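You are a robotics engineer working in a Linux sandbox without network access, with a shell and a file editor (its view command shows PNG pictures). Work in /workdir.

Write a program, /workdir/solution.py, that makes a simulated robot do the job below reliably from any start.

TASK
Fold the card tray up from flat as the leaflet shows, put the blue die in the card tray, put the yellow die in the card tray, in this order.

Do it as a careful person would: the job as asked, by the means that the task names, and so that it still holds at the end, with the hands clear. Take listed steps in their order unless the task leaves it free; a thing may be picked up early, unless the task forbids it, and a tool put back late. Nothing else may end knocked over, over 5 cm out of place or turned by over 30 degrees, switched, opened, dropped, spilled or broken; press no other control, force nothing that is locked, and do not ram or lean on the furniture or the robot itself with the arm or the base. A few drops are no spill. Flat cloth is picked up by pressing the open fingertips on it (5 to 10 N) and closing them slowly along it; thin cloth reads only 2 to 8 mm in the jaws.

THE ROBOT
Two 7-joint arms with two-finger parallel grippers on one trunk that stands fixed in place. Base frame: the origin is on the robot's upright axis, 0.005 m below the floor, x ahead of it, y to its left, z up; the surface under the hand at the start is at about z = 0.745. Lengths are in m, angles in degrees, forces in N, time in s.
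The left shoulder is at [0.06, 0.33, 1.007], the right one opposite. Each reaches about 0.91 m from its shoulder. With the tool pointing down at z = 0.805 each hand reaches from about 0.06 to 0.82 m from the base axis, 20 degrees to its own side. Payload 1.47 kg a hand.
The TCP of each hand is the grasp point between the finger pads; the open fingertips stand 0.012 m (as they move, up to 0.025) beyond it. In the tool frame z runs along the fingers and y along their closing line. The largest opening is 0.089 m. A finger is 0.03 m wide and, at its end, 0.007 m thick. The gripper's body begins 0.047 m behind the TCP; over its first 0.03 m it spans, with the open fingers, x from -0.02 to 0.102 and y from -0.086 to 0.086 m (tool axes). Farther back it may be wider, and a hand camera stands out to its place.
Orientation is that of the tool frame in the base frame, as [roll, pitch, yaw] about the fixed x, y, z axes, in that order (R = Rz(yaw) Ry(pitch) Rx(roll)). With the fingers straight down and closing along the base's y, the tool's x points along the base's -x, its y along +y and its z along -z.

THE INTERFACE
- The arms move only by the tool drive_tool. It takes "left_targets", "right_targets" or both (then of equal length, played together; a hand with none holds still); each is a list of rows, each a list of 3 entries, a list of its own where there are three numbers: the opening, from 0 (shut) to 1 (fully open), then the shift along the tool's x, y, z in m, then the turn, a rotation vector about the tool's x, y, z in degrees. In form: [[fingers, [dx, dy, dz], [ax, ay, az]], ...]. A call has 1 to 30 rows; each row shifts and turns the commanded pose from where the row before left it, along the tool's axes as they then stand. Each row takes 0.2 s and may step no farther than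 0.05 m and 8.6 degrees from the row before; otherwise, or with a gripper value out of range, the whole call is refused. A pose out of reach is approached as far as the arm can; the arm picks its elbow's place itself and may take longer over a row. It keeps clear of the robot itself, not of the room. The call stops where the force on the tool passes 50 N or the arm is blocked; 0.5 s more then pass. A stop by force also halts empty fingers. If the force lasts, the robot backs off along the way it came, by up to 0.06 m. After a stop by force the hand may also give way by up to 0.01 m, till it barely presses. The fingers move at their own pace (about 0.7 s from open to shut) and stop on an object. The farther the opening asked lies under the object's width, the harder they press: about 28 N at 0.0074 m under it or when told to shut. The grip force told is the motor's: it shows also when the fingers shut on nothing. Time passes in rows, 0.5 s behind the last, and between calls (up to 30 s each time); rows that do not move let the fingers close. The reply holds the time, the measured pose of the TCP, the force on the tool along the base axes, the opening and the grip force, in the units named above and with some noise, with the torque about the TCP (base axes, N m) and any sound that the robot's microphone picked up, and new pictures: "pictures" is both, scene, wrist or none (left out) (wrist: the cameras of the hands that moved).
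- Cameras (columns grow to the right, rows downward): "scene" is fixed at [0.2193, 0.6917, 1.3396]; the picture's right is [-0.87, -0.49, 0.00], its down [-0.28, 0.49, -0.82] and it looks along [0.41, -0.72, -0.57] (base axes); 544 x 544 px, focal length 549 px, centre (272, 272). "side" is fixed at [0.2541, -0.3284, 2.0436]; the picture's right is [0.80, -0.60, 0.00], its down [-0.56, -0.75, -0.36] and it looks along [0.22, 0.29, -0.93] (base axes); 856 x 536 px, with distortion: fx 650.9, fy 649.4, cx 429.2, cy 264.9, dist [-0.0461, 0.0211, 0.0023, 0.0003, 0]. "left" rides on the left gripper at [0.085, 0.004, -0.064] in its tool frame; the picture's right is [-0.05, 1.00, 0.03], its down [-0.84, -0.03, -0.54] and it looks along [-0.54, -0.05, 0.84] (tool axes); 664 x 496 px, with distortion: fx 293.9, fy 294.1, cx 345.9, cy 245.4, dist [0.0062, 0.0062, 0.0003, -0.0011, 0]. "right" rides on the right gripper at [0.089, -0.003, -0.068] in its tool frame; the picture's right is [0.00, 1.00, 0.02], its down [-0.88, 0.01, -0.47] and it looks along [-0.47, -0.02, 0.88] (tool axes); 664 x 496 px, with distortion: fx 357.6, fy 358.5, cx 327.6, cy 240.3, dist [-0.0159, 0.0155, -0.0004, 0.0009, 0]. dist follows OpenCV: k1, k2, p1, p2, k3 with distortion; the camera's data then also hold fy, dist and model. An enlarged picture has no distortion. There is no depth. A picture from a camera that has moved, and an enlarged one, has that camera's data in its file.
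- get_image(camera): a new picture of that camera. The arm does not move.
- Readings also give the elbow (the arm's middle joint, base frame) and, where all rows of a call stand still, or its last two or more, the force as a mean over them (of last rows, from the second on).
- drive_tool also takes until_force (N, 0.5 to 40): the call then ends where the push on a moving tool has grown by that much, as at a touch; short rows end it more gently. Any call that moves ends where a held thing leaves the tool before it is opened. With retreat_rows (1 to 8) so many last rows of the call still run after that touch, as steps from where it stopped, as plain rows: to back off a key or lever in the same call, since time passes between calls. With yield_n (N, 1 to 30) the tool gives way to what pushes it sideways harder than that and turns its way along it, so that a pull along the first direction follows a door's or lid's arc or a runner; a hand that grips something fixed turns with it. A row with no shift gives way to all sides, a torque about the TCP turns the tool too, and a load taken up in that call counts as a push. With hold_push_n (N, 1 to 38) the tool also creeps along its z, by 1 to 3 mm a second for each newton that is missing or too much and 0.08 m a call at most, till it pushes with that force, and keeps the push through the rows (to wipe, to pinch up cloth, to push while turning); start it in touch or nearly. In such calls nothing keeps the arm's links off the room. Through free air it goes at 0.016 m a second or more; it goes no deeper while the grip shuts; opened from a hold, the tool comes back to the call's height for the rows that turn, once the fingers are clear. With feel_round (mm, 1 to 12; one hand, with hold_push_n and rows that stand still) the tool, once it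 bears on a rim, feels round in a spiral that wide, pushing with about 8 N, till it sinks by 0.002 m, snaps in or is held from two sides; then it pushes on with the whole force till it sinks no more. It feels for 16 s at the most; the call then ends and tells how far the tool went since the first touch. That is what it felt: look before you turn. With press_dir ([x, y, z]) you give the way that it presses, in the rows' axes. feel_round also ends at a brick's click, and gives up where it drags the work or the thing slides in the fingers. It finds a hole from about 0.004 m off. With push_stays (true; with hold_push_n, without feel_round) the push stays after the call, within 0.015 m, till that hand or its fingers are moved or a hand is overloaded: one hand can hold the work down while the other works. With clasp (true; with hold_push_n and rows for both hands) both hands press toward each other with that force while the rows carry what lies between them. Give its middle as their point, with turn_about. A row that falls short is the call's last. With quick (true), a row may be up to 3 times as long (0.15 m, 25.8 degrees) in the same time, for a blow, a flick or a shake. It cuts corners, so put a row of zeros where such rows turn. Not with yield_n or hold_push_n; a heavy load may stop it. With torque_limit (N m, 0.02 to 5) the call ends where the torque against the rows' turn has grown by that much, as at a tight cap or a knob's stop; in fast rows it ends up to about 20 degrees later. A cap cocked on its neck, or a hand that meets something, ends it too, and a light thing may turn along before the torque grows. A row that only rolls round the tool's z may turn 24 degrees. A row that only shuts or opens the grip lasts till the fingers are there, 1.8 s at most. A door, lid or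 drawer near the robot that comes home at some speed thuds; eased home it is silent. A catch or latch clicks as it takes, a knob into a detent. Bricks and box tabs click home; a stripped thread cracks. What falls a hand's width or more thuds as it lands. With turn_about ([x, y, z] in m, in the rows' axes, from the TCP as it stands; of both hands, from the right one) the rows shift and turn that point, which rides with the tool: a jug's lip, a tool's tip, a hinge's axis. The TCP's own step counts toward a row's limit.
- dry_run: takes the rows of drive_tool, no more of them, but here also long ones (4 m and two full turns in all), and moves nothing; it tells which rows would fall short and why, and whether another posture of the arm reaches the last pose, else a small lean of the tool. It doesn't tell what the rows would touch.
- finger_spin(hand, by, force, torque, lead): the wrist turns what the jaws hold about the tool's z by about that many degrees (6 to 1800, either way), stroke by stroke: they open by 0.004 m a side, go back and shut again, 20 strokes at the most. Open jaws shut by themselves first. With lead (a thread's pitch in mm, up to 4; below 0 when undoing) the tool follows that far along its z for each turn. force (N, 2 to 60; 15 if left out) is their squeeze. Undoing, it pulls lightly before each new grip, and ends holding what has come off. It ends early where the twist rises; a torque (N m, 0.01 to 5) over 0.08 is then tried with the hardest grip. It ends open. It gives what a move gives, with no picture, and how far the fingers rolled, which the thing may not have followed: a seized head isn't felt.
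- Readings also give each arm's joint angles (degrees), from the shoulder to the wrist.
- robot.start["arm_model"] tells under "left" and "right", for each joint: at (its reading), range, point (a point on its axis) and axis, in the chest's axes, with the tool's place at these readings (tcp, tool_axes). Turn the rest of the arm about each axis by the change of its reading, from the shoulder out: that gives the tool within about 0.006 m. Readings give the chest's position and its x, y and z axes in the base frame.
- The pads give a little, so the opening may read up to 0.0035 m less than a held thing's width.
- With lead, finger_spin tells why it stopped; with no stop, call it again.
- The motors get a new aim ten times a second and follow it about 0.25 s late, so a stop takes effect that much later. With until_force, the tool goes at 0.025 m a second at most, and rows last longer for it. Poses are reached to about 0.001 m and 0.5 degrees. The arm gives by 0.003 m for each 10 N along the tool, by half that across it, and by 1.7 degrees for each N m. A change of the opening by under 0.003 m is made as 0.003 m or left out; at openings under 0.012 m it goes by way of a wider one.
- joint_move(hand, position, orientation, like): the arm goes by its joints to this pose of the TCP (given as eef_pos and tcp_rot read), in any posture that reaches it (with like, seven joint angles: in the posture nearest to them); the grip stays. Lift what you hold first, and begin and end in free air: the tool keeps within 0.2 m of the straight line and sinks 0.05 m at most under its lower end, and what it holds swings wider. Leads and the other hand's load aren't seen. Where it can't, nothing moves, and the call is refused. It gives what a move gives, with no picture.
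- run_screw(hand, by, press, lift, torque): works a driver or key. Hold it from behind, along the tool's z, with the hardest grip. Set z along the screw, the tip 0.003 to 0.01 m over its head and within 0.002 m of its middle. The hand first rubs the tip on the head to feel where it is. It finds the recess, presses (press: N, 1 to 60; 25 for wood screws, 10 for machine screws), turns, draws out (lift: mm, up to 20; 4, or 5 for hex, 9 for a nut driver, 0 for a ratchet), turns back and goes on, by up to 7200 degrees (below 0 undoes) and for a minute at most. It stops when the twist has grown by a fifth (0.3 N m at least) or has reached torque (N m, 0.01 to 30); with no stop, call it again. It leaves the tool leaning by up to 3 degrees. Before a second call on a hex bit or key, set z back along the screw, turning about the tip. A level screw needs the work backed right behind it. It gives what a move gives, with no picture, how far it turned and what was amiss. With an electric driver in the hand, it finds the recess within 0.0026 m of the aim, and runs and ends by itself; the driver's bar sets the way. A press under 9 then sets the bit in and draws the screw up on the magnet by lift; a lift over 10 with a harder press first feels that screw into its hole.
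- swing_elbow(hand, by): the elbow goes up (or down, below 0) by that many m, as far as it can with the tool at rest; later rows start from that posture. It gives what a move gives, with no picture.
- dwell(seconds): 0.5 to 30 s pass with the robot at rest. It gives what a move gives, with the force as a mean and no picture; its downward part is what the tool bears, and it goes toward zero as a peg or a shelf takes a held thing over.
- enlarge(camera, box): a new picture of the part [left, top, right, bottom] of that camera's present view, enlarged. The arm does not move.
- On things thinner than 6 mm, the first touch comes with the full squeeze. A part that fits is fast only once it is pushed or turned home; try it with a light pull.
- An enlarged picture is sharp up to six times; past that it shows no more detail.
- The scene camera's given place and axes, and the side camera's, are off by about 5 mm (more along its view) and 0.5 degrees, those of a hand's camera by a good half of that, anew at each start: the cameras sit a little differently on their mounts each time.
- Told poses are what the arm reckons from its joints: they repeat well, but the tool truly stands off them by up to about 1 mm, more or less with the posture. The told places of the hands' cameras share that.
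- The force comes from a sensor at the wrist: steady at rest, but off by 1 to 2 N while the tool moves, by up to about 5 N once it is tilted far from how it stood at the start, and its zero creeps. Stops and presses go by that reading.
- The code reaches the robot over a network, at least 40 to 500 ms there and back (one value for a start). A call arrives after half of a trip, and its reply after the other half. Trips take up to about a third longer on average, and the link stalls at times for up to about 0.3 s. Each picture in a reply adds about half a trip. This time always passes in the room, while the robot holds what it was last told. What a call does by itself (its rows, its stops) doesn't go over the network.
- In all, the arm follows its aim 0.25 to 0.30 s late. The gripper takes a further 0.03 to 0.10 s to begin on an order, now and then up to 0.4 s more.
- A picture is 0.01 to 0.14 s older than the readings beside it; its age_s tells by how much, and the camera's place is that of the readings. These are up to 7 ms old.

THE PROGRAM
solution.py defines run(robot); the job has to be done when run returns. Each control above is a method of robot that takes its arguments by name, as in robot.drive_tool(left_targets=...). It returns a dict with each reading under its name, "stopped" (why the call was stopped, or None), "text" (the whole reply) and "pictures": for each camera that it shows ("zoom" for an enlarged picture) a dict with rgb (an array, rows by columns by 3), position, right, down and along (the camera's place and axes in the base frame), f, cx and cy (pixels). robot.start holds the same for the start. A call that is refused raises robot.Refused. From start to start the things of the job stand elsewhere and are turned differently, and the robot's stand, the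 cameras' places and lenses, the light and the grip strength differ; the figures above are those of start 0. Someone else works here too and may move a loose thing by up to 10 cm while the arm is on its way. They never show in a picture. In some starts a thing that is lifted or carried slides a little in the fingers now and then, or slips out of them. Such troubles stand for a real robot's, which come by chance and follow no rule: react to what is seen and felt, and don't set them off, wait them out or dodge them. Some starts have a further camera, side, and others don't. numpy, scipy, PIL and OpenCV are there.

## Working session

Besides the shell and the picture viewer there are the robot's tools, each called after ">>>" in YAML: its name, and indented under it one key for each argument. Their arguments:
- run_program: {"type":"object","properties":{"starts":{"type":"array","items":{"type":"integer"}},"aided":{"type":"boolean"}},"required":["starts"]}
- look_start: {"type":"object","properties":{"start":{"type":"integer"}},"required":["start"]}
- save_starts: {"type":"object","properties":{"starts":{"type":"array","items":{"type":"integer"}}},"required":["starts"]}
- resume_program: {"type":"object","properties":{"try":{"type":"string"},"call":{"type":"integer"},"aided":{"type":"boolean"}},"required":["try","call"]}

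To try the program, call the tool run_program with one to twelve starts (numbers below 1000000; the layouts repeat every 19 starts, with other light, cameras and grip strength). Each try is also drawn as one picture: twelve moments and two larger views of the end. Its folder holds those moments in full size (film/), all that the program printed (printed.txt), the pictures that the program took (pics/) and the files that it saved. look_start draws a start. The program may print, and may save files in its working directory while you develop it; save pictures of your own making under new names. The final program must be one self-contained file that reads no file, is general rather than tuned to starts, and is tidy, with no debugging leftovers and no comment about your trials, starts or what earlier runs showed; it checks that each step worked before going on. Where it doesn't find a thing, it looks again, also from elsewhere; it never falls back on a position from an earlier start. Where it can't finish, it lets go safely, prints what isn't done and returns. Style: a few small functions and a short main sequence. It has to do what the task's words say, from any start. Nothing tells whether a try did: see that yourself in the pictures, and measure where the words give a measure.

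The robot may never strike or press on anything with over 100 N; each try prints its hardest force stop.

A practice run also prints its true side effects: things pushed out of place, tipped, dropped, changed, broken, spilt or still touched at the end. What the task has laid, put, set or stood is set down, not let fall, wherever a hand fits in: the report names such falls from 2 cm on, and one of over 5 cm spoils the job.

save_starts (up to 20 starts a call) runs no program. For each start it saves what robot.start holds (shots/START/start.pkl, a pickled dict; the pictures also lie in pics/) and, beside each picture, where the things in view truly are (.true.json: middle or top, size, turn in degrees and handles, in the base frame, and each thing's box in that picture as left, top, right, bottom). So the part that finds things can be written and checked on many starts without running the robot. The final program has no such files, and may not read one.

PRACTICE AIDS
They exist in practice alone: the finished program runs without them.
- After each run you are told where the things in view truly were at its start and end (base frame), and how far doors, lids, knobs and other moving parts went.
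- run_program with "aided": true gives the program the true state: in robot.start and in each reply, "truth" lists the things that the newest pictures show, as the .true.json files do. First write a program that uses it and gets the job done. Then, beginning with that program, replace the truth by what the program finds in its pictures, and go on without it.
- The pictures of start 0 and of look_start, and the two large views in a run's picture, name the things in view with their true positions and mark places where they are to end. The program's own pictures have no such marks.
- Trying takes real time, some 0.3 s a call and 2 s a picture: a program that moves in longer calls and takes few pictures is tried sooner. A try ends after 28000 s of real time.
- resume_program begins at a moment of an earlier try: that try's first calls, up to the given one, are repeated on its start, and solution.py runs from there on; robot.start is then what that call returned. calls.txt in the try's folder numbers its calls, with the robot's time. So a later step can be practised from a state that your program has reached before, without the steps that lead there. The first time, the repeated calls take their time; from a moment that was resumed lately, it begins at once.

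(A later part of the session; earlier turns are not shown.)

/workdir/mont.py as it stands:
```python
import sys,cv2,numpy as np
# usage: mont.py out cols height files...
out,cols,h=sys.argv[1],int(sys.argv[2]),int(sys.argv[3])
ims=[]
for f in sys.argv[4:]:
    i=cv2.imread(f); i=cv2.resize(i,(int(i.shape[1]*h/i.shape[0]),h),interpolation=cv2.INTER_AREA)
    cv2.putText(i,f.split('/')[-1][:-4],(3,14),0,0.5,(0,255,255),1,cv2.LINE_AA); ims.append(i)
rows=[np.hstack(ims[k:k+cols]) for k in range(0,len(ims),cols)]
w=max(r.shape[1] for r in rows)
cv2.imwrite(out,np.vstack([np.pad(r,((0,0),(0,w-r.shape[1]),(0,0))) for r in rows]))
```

View /workdir/pics/a.png

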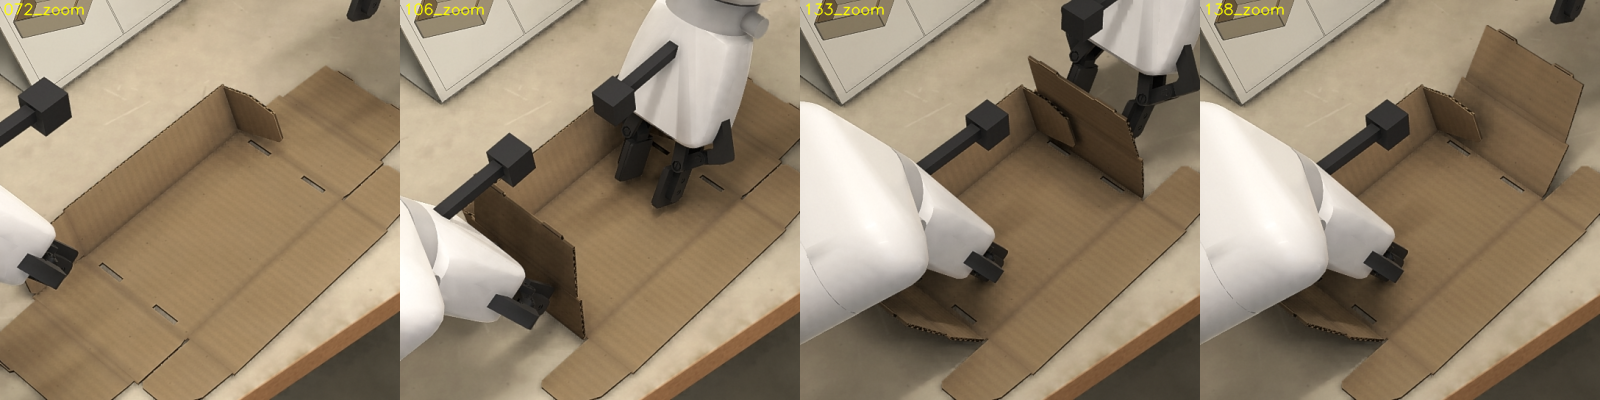

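```bash
cd /workdir && cat lib0.py && cat e6.py && cat log.sh last.sh && ls runs
```

```text
import numpy as np
from scipy.spatial.transform import Rotation as Rot
DOWN=np.diag([-1.,1.,-1.])
def rot(ax,deg): return Rot.from_euler(ax,deg,degrees=True).as_matrix()
def tiplen(g):
    s=0.035465-(1-g)*0.0443
    return 0.012+np.sqrt(0.055**2-s*s)-0.04204
class Rig:
    def __init__(s,robot):
        s.r=robot; s.last=robot.start; s.T={}; s.g={h:min(1,s.last[h+'_opening']/0.0887) for h in('left','right')}; s.p={}; s.R={}
        s.note(s.last)
        for h in s.g: s.sync(h)
    def note(s,r):
        for t in r.get('truth',[]): s.T[t['name'].replace('card tray ','')]=t
        if 'left_eef_pos' in r: s.last=r
        for l in r['text'].split('\n'):
            if any(w in l for w in('sound','heard','click','thud')): print('   >>',l)
        return r
    def pos(s,h): return np.array(s.last[h+'_eef_pos'])
    def ori(s,h): return rot('xyz',s.last[h+'_tcp_rot'])
    def sync(s,h): s.p[h]=s.pos(h); s.R[h]=s.ori(h)
    def go(s,left=None,right=None,step=0.04,turn=8,**kw):
        paths={h:(p if isinstance(p,list) else [p]) for h,p in(('left',left),('right',right)) if p is not None}
        rows={h:[] for h in paths}
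        for i in range(max(map(len,paths.values()))):
            tg={h:p[min(i,len(p)-1)] for h,p in paths.items()}
            rv={h:Rot.from_matrix(s.R[h].T@t[1]).as_rotvec(degrees=True) for h,t in tg.items()}
            n=int(max(max(np.linalg.norm(t[0]-s.p[h])/step,np.linalg.norm(rv[h])/turn) for h,t in tg.items()))+1
            for h,(p,R,g) in tg.items():
                d=(p-s.p[h])/n; dR=Rot.from_rotvec(rv[h]/n,degrees=True).as_matrix()
                for k in range(n):
                    rows[h].append([float(g),(s.R[h].T@d).tolist(),(rv[h]/n).tolist()]); s.R[h]=s.R[h]@dR
                s.p[h]=np.array(p); s.g[h]=g
        n=len(next(iter(rows.values())))
        for k in range(0,n,30):
            r=s.note(s.r.drive_tool(**{h+'_targets':v[k:k+30] for h,v in rows.items()},**kw))
            if r['stopped']:
                for h in rows: s.sync(h)
                if 'left the tool' in r['stopped']: return s.go(**{h:p[-1] for h,p in paths.items()},step=step,**kw)
                if 'as much as' not in r['stopped']: print('   stopped:',r['stopped'][:160])
                break
        return r
    def frame(s):
        t=s.T['card tray']; s.F=rot('z',(t['yaw']+180)%180-90); s.o=np.array(t['centre'][:2]+[getattr(s,'z0',t['foot_top_z'][0])])
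    def at(s,x,y,z,R=DOWN,g=0,off=(0,0,0)):
        "mm in tray frame of a point given from the middle of the fingertips"
        R=s.F@R
        return (s.o+s.F@np.array([x,y,z])/1000-R@(np.array(off)/1000+[0,0,tiplen(g)]),R,g)
    def tip(s,h):
        return (s.F.T@(s.pos(h)+s.ori(h)[:,2]*tiplen(s.last[h+'_opening']/0.0887)-s.o)*1000).round(1)
    def say(s,tag,pic=None):
        if pic:
            for c in pic.split(): s.note(s.r.get_image(camera=c))
        a=lambda n:'%d'%round(s.T[n]['now']) if n in s.T else '-'
        t=s.T['card tray']
        f=lambda v:','.join('%.1f'%x for x in v)
        print(tag,'|L',f(s.tip('left')),'f',f(s.F.T@s.last['left_ft_force']),'|R',f(s.tip('right')),'f',f(s.F.T@s.last['right_ft_force']),'|FB',a('front wall'),a('back wall'),
              *[h[0]+':e '+a(h+' front ear')+' '+a(h+' back ear')+' w '+a(h+' outer wall')+' '+a(h+' wall top')+' '+a(h+' inner wall') for h in('left','right')],
              '|','%.0f,%.0f,%.0f'%tuple(s.F.T@(t['centre']-s.o)*1000),'%.0f'%t['yaw'],t['tilt'])
    def press(s,h,f,n=4,d=(0,0,-1)):
        r=s.note(s.r.drive_tool(**{h+'_targets':[[s.g[h],[0,0,0],[0,0,0]]]*n},hold_push_n=f,push_stays=True,press_dir=(s.R[h].T@s.F@d).tolist()))
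        if r['stopped']: print('   stopped:',r['stopped'])
        s.sync(h); return r
    def zoom(s,cam,xyz=(0,0,30),half=0.17):
        s.cams=getattr(s,'cams',dict(s.r.start.get('pictures',{})))
        if cam not in s.cams: s.cams[cam]=s.note(s.r.get_image(camera=cam))['pictures'][cam]
        c=s.cams[cam]; d=s.o+s.F@np.array(xyz)/1000-c['position']; z=d@c['along']
        u,v,k=c['cx']+c['f']*(d@c['right'])/z,c['cy']+c['f']*(d@c['down'])/z,c['f']*half/z
        H,W=c['rgb'].shape[:2]
        return s.note(s.r.enlarge(camera=cam,box=[int(max(0,u-k)),int(max(0,v-k)),int(min(W,u+k)),int(min(H,v+k))]))
np.set_printoptions(suppress=True,linewidth=200)

import builtins
def print(*a):
    with open('log.txt','a') as f: builtins.print(*a,file=f)

def hold(s,h,x,y,R,g,f):
    s.go(**{h:[s.at(x,y,90,R,g),s.at(x,y,18,R,g)]})
    s.go(**{h:s.at(x,y,-5,R,g)},until_force=4,step=0.002)
    r=s.press(h,f,6)
def brief(s,h,*names):
    p=s.tip(h); f=s.F.T@s.last[h+'_ft_force']
    return '(%.0f %.0f %.0f f %.1f %.1f %.1f a '%(*p,*f)+' '.join('%.0f'%s.T[n]['now'] for n in names)+')'
def two(s,head,flip,g,y,A,B=None,pitch=0):
    "push along head (deg); A (at smaller y) and B as (x,z) in the turned frame"
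    B=A if B is None else B
    d=np.array([B[0]-A[0],0,B[1]-A[1]])/(g*88.7+7); d[1]=np.sqrt(1-d@d); H=rot('z',head)
    R=H@rot('x',np.degrees(np.arctan2(d[2],d[1])))@rot('z',-np.degrees(np.arcsin(d[0])))@rot('y',-pitch)@rot('z',180*flip)@DOWN
    return s.at(*(H@[(A[0]+B[0])/2,y,(A[1]+B[1])/2]),R,g,(16 if flip else -16,0,0))
def init(robot):
    s=Rig(robot)
    if robot.start['time_s']>0:
        s.cams={c:s.note(robot.get_image(camera=c))['pictures'][c] for c in ('side',)}
    s.frame(); return s
cosd=lambda a:np.cos(np.radians(a)); sind=lambda a:np.sin(np.radians(a))
RL=rot('x',-40)@rot('z',90)@DOWN
RR=rot('x',40)@rot('z',-90)@DOWN
RH={'left':rot('x',-30)@rot('z',90)@DOWN,'right':rot('x',30)@rot('z',-90)@DOWN}
SG={'left':1,'right':-1}; OT={'left':'right','right':'left'}
def park(s,h): 
    s.go(**{h:(s.p[h]+[0,0,max(0,0.12-s.tip(h)[2]/1000)],s.R[h],s.g[h])})
    s.go(**{h:s.at(0,170*SG[h],140,RH[h],0.4)})
def pin(s,h,x,y,f=28):
    s.frame(); hold(s,h,x,y*SG[h],RH[h],0.4,f); s.frame()
def step(s,h,P,n,edge,F,name,up=7,bias=3.5):
    push=lambda:-n@s.last[h+'_ft_force']
    x=edge-5
    s.go(**{h:[P((x-3,90)),P((x-3,25)),P((x,4),(x-bias,6))]}); f0=push()
    s.go(**{h:P((x,-4),(x-bias,-2))},until_force=2,step=0.001)
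    z=(s.p[h]-P((x,0),(x-bias,2))[0])[2]*1000-0.8
    x=edge+F*0.7
    for k in range(3):
        s.go(**{h:P((x,z),(x-bias,z+2.5))},step=0.004)
        f=push()-f0; x+=(F-f)*0.7
        if f>F*0.75: break
    s.go(**{h:P((x+1,z+up+2),(x+1-bias,z+2.5))},step=0.003)
    f2=push()-f0; x+=1+(F-f2)*0.7; dz=(s.p[h]-s.pos(h))[2]*1000; z+=dz; a=s.T[name]['now']
    s.go(**{h:[P((x,z+up+2),(x-bias,z+2.5)),P((x+.5,z+up+2),(x+.5,z+2.5)),P((x+.5-bias,z+up+2),(x+1,z+4)),P((x+1-bias,z+up+3),(x+1.5,z+7))]},step=0.003)
    print(name,'[z%.1f k%d x%.1f f%.1f>%.1f dz%.1f a%.1f f%.1f a%.1f]'%(z,k,x-edge,f,f2,dz,a,push()-f0,s.T[name]['now']),s.tip(h))
    return x-edge
def wall(s,name,sg):
    head=0 if sg>0 else 180
    def P(A,B=None,y=-10):
        B=B or A
        return two(s,head,sg<0,0.45,y*sg,*((B,A) if sg>0 else (A,B)),pitch=-1.5)
    pre=step(s,'right',P,s.F[:,0]*sg,-114,9,name); path=[]
    for a,y in ((20,-10),(35,-10),(50,-12),(65,-20),(80,-30)):
        x,z=-61.5-(52-pre)*cosd(a),min(42,-3+52*sind(a)); path.append(P((x-3,z+2),(x,z),y))
    s.go(right=path,step=0.006); o=[brief(s,'right',name)]; s.frame()
    arc=lambda b:P((-61.5-40*cosd(b),1.5+40*sind(b)),y=-35)
    s.go(right=[arc(b) for b in (100,115,133)],step=0.008); o.append(brief(s,'right',name))
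    s.note(s.r.dwell(seconds=10)); o.append(brief(s,'right',name))
    s.go(right=[arc(110),P((-70,42),y=-35),P((-90,60),y=-35),P((-90,90),y=-60)],step=0.012); print(*o,brief(s,'right',name))
def ears(s,h):
    sg=SG[h]; R=rot('x',-10*sg)@rot('z',90*sg)@DOWN
    for sx,name in ((-1,h+' front ear'),(1,h+' back ear')):
        s.frame(); w='front wall' if sx<0 else 'back wall'
        def E(a,r=36,z=12):
            x=65-r*sind(a)+cosd(a)*1.5; y=95+r*cosd(a)+sind(a)*1.5
            return s.at(sx*(x+9*np.clip(3*cosd(a),-1,1)),sg*(y+16*np.clip(3*sind(a),0,1)),z,R,0.03)
        s.go(**{h:[s.at(sx*105,sg*128,90,R,0.03),s.at(sx*105,sg*128,12,R,0.03)]}); o=[name]
        for aa in ((0,30),(60,90),(120,150)):
            s.go(**{h:[E(a) for a in aa]},step=0.008); o.append(brief(s,h,name,w))
        s.note(s.r.dwell(seconds=5)); o.append(brief(s,h,name,w))
        s.go(**{h:[E(120),E(90),E(60),E(60,z=90)]},step=0.015); print(*o,brief(s,h,name,w))
def outer(s,h):
    s.frame(); sg=SG[h]; N=[h+' outer wall',h+' wall top',h+' inner wall']
    def P(A,B=None,pitch=-1.5): return two(s,-90*sg,1,0.62,0,A,B,pitch=pitch)
    pre=step(s,h,P,-sg*s.F[:,1],-212,4,N[0],up=10); o=[]
    for x,z,p in ((-206,22,0),(-196,42,10),(-175,62,25),(-145,72,35),(-115,62,35),(-97,48,35)):
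        s.go(**{h:P((x,z),pitch=p)},step=0.008); o.append(brief(s,h,*N))
    s.note(s.r.dwell(seconds=8)); o.append(brief(s,h,*N)); s.say('up'); s.zoom('scene')
    s.go(**{h:[P((-150,40),pitch=35),P((-200,60),pitch=35)]},step=0.015); print(*o,brief(s,h,*N))
def run(robot):
    s=init(robot); s.say('','scene')
    s.go(left=s.at(0,80,100,RH['left'],0.4),right=s.at(-50,-100,100,DOWN,0.45)); s.say('','left right')
    pin(s,'left',-15,45); wall(s,'back wall',-1)
    pin(s,'left',15,45); wall(s,'front wall',1)
    pin(s,'left',0,75); park(s,'right'); ears(s,'right'); park(s,'right'); park(s,'left'); s.say('ears'); s.zoom('scene')
    pin(s,'right',0,42); ears(s,'left'); outer(s,'left'); park(s,'left'); park(s,'right')
    pin(s,'left',0,42); outer(s,'right'); park(s,'right'); s.say('end','left'); s.zoom('scene')
for d in $(ls -d runs/*/ | sort | tail -${1:-1}); do echo $d; cat $(find $d -name log.txt); done
ls -d runs/*/ | sort | tail -1
002_start5
003_start3
004_start3
005_start3
006_start3
007_start3
008_start3
009_start3
010_start3
011_start3
012_start3
013_start3
014_start3
015_start3
016_start11
016_start3
017_start3
```

```bash
cd /workdir && sh log.sh && ls runs/017_start3 runs/017_start3/pics && head -c 6000 runs/017_start3/calls.txt
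```

```text
runs/017_start3/
 |L -12.9,216.1,244.4 f 0.0,0.0,0.0 |R -75.8,-211.3,267.7 f 0.0,0.0,0.0 |FB 0 0 l:e 0 0 w 0 0 0 r:e 0 0 w 0 0 0 | 0,0,2 -88 0
 |L -0.2,80.2,99.8 f 0.5,0.5,0.1 |R -49.7,-100.2,99.5 f 0.3,-0.2,-0.5 |FB 0 0 l:e 0 0 w 0 0 0 r:e 0 0 w 0 0 0 | 0,0,2 -88 0
back wall [z-2.0 k0 x8.9 f7.3>8.4 dz-1.4 a9.3 f7.8 a11.8] [127.6 -15.5   7.3]
(90 -30 45 f 4.4 2.0 0.4 a 73) (54 -35 35 f 2.3 1.2 3.5 a 126) (53 -35 35 f 1.6 0.8 3.5 a 128) (107 -60 90 f 0.1 -0.2 -0.4 a 75)
   stopped: stopped in row 6 (left hand): the force on the tool passed its limit at 59 N (the readings are from after the stop) (hand on the other arm); the commanded pose 
   stopped: stopped in row 25 (right hand): the force on the tool passed its limit at 52 N (the readings are from after the stop) (hand on the other arm); the commanded pos
front wall [z90.9 k2 x72.7 f-15.4>-8.5 dz2.0 a0.0 f-4.5 a0.0] [-55.1 -16.8  97.5]
   stopped: stopped in row 10 (right hand): the force on the tool passed its limit at 60 N (the readings are from after the stop) (hand on the other arm); the commanded pos
(-52 -8 78 f -0.2 -0.5 -0.5 a 0) (-49 -37 32 f 0.0 0.0 -0.3 a 0) (-49 -38 32 f 0.0 0.2 -0.3 a 0) (-105 -60 91 f 0.2 0.1 -0.6 a 0)
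   stopped: stopped in row 5 (left hand): the force on the tool passed its limit at 50 N (the readings are from after the stop); the commanded pose is now the measured one
right front ear (-57 -144 15 f -0.2 -0.4 -0.3 a 0 0) (-29 -114 14 f 0.1 -0.4 -0.6 a 0 0) (-36 -81 13 f 0.2 -0.0 -0.6 a 0 0) (-36 -82 13 f 0.1 -0.1 -0.6 a 0 0) (-43 -130 92 f 0.2 -0.0 -0.5 a 0 0)
right back ear (57 -145 15 f 0.9 0.1 -0.5 a 24 88) (29 -114 14 f 0.2 -1.0 -0.4 a 88 81) (37 -82 13 f -0.6 -0.4 -0.2 a 149 72) (37 -83 13 f -0.5 -0.2 0.2 a 148 72) (44 -130 92 f 0.2 -0.1 -0.8 a 87 72)
ears |L -0.3,170.8,140.4 f 0.3,0.2,0.1 |R 0.3,-169.1,142.3 f 0.3,-0.3,-0.8 |FB 0 72 l:e 0 0 w 0 0 0 r:e 0 87 w 0 0 0 | -0,-1,2 -83 0
left front ear (-58 143 13 f 0.3 -0.0 0.4 a 0 0) (-30 112 13 f 0.1 -0.0 0.4 a 0 0) (-37 81 12 f 0.0 0.0 0.3 a 0 0) (-37 81 12 f 0.3 -0.0 0.4 a 0 0) (-44 131 91 f 0.3 0.5 0.3 a 0 0)
left back ear (56 143 12 f 1.1 0.4 0.5 a 28 86) (28 112 13 f 0.7 0.7 0.3 a 88 81) (36 81 13 f -0.2 0.7 0.4 a 145 72) (36 81 13 f -0.0 0.6 0.2 a 145 72) (42 130 91 f 0.2 -0.0 -0.1 a 84 72)
left outer wall [z0.9 k0 x3.9 f3.0>4.9 dz0.6 a3.5 f4.6 a4.6] [  1.1 227.4   9.8]
up |L 0.2,111.2,38.6 f 0.8,2.2,-0.8 |R 3.4,-43.9,9.7 f -6.7,-3.8,28.1 |FB 0 72 l:e 0 92 w 91 3 1 r:e 0 87 w 0 0 0 | 1,-0,2 -83 0
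(0 223 21 f 1.0 1.7 0.1 a 9 7 6) (0 212 39 f 0.6 0.7 -0.5 a 16 11 10) (0 190 56 f 0.1 1.7 0.3 a 27 16 12) (-0 159 63 f 1.1 1.4 0.0 a 50 11 6) (0 128 53 f 0.2 1.8 1.2 a 74 7 2) (-0 111 38 f 0.2 2.5 -0.5 a 91 3 1) (0 111 39 f 0.8 2.2 -0.8 a 91 3 1) (0 214 50 f 0.7 -0.3 0.1 a 51 3 1)
right outer wall [z0.3 k1 x4.3 f4.3>4.2 dz0.7 a3.5 f5.4 a4.5] [  -0.6 -227.9   10.6]
up |L 2.2,42.1,10.6 f -3.7,5.4,27.3 |R 1.8,-110.1,45.6 f -1.7,-2.2,10.6 |FB 0 72 l:e 0 84 w 51 3 1 r:e 0 94 w 92 9 1 | 0,0,2 -83 0
(1 -223 22 f -0.3 -2.6 -0.7 a 9 6 6) (1 -213 39 f -0.0 -3.3 -0.3 a 14 13 12) (1 -189 56 f -0.3 -2.0 -0.6 a 23 24 12) (1 -159 63 f 0.0 -2.3 -0.6 a 47 18 7) (0 -129 53 f 0.5 -1.8 0.1 a 73 12 2) (2 -110 46 f -1.6 -2.4 10.8 a 91 9 1) (2 -110 46 f -1.7 -2.2 10.6 a 92 9 1) (1 -213 50 f 0.0 0.0 -0.7 a 52 9 1)
end |L 2.2,41.9,10.6 f -3.5,4.6,26.9 |R 1.2,-170.8,138.9 f -0.1,-0.3,-1.2 |FB 0 72 l:e 0 84 w 51 3 1 r:e 0 87 w 52 9 1 | 0,0,2 -83 0
runs/017_start3:
calls.txt
film
film.png
log.txt
pics
printed.txt
solution.py

runs/017_start3/pics:
000_left.json
000_left.png
000_right.json
000_right.png
000_scene.json
000_scene.png
000_side.json
000_side.png
001_scene.json
001_scene.png
003_left.json
003_left.png
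004_right.json
004_right.png
072_zoom.json
072_zoom.png
106_zoom.json
106_zoom.png
133_zoom.json
133_zoom.png
137_left.json
137_left.png
138_zoom.json
138_zoom.png
1 0.1 s get_image
2 3.4 s drive_tool
3 3.6 s get_image
4 3.9 s get_image
5 5.3 s drive_tool
6 7.1 s drive_tool
7 9.0 s drive_tool
8 11.5 s drive_tool
9 13.4 s drive_tool
10 14.7 s drive_tool
11 16.1 s drive_tool
12 17.6 s drive_tool
13 21.1 s drive_tool
14 23.1 s drive_tool
15 33.8 s dwell
16 36.7 s drive_tool
17 37.7 s drive_tool
18 38.6 s drive_tool
19 40.5 s drive_tool
20 42.4 s drive_tool
21 44.2 s drive_tool
22 45.8 s drive_tool
23 51.4 s drive_tool
24 55.0 s drive_tool
25 57.4 s drive_tool
26 59.5 s drive_tool
27 61.8 s drive_tool
28 64.3 s drive_tool
29 67.2 s drive_tool
30 77.9 s dwell
31 80.8 s drive_tool
32 82.7 s drive_tool
33 83.8 s drive_tool
34 85.7 s drive_tool
35 86.7 s drive_tool
36 89.9 s drive_tool
37 92.0 s drive_tool
38 94.1 s drive_tool
39 96.0 s drive_tool
40 98.1 s drive_tool
41 103.7 s dwell
42 107.0 s drive_tool
43 109.0 s drive_tool
44 111.1 s drive_tool
45 113.8 s drive_tool
46 115.7 s drive_tool
47 121.3 s dwell
48 124.5 s drive_tool
49 125.3 s drive_tool
50 126.6 s drive_tool
51 127.7 s drive_tool
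52 128.8 s drive_tool
53 130.1 s drive_tool
54 130.2 s enlarge
55 133.0 s drive_tool
56 135.1 s drive_tool
57 137.0 s drive_tool
58 139.2 s drive_tool
59 141.3 s drive_tool
60 143.2 s drive_tool
61 145.1 s drive_tool
62 150.8 s dwell
63 153.8 s drive_tool
64 155.8 s drive_tool
65 157.9 s drive_tool
66 159.8 s drive_tool
67 161.7 s drive_tool
68 167.3 s dwell
69 170.4 s drive_tool
70 172.3 s drive_tool
71 174.2 s drive_tool
72 175.3 s drive_tool
73 176.6 s drive_tool
74 178.1 s drive_tool
75 179.3 s drive_tool
76 180.6 s drive_tool
77 181.9 s drive_tool
78 183.3 s drive_tool
79 184.9 s drive_tool
80 186.7 s drive_tool
81 195.4 s dwell
82 195.5 s enlarge
83 197.9 s drive_tool
84 199.0 s drive_tool
85 200.2 s drive_tool
86 201.4 s drive_tool
87 202.5 s drive_tool
88 204.2 s drive_tool
89 206.1 s drive_tool
90 208.1 s drive_tool
91 210.0 s drive_tool
92 212.1 s drive_tool
93 214.1 s drive_tool
94 215.2 s drive_tool
95 216.1 s drive_tool
96 217.4 s drive_tool
97 219.0 s drive_tool
98 220.1 s drive_tool
99 221.3 s drive_tool
100 222.6 s drive_tool
101 224.1 s drive_tool
102 225.6 s drive_tool
103 226.9 s drive_tool
104 235.6 s dwell
105 235.7 s enlarge
106 238.9 s drive_tool
107 240.2 s drive_tool
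108 241.3 s drive_tool
109 241.5 s get_image
110 241.7 s enlarge
```

View /workdir/start0/pics/000_scene.png

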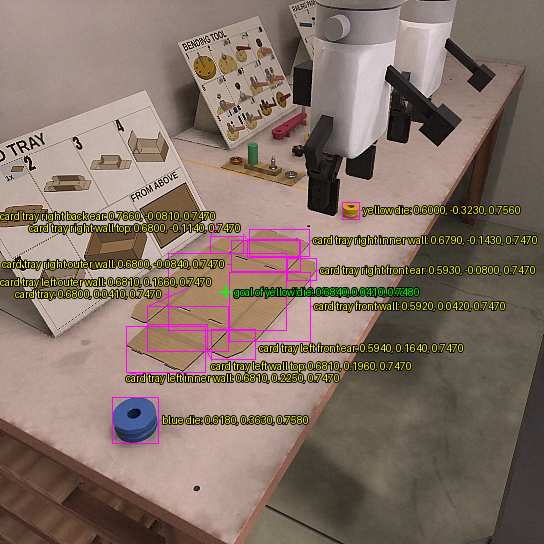

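```bash
cd /workdir && python mont.py /tmp/m.png 2 520 runs/017_start3/pics/106_zoom.png runs/017_start3/pics/133_zoom.png runs/017_start3/pics/137_left.png runs/017_start3/pics/138_zoom.png; cat runs/017_start3/printed.txt | tail -30; cat tr.py rect.py
```

```text
import json,glob,pickle
def truth(s):
    T={}
    for f in glob.glob(f'shots/{s}/pics/*.true.json'):
        for t in json.load(open(f))['things']: T[t['name']]=t
    return T
def start(s): return pickle.load(open(f'shots/{s}/start.pkl','rb'))
import numpy as np,cv2,json
def loadpic(p):
    d=json.load(open(p[:-4]+'.json')); d={k:(np.array(v) if isinstance(v,list) else v) for k,v in d.items()}
    d['rgb']=cv2.imread(p)[...,::-1].copy(); return d
def project(c,P):
    d=np.asarray(P)-c['position']; z=d@c['along']; x=d@c['right']/z; y=d@c['down']/z
    if 'dist' in c:
        k1,k2,p1,p2,k3=c['dist']; r=x*x+y*y; g=1+k1*r+k2*r*r+k3*r**3
        x,y=x*g+2*p1*x*y+p2*(r+2*x*x),y*g+p1*(r+2*y*y)+2*p2*x*y
    return np.stack([c['cx']+c['f']*x,c['cy']+c.get('fy',c['f'])*y],-1)
def rect(c,o,yaw,hu,hv,res):
    u,v=np.meshgrid(np.arange(-hu,hu,res),np.arange(-hv,hv,res)); a=np.radians(yaw)
    P=np.stack([o[0]+u*np.cos(a)-v*np.sin(a),o[1]+u*np.sin(a)+v*np.cos(a),0*u+o[2]],-1)
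    m=project(c,P).astype(np.float32)
    return cv2.remap(c['rgb'],m[...,0],m[...,1],cv2.INTER_CUBIC)
```

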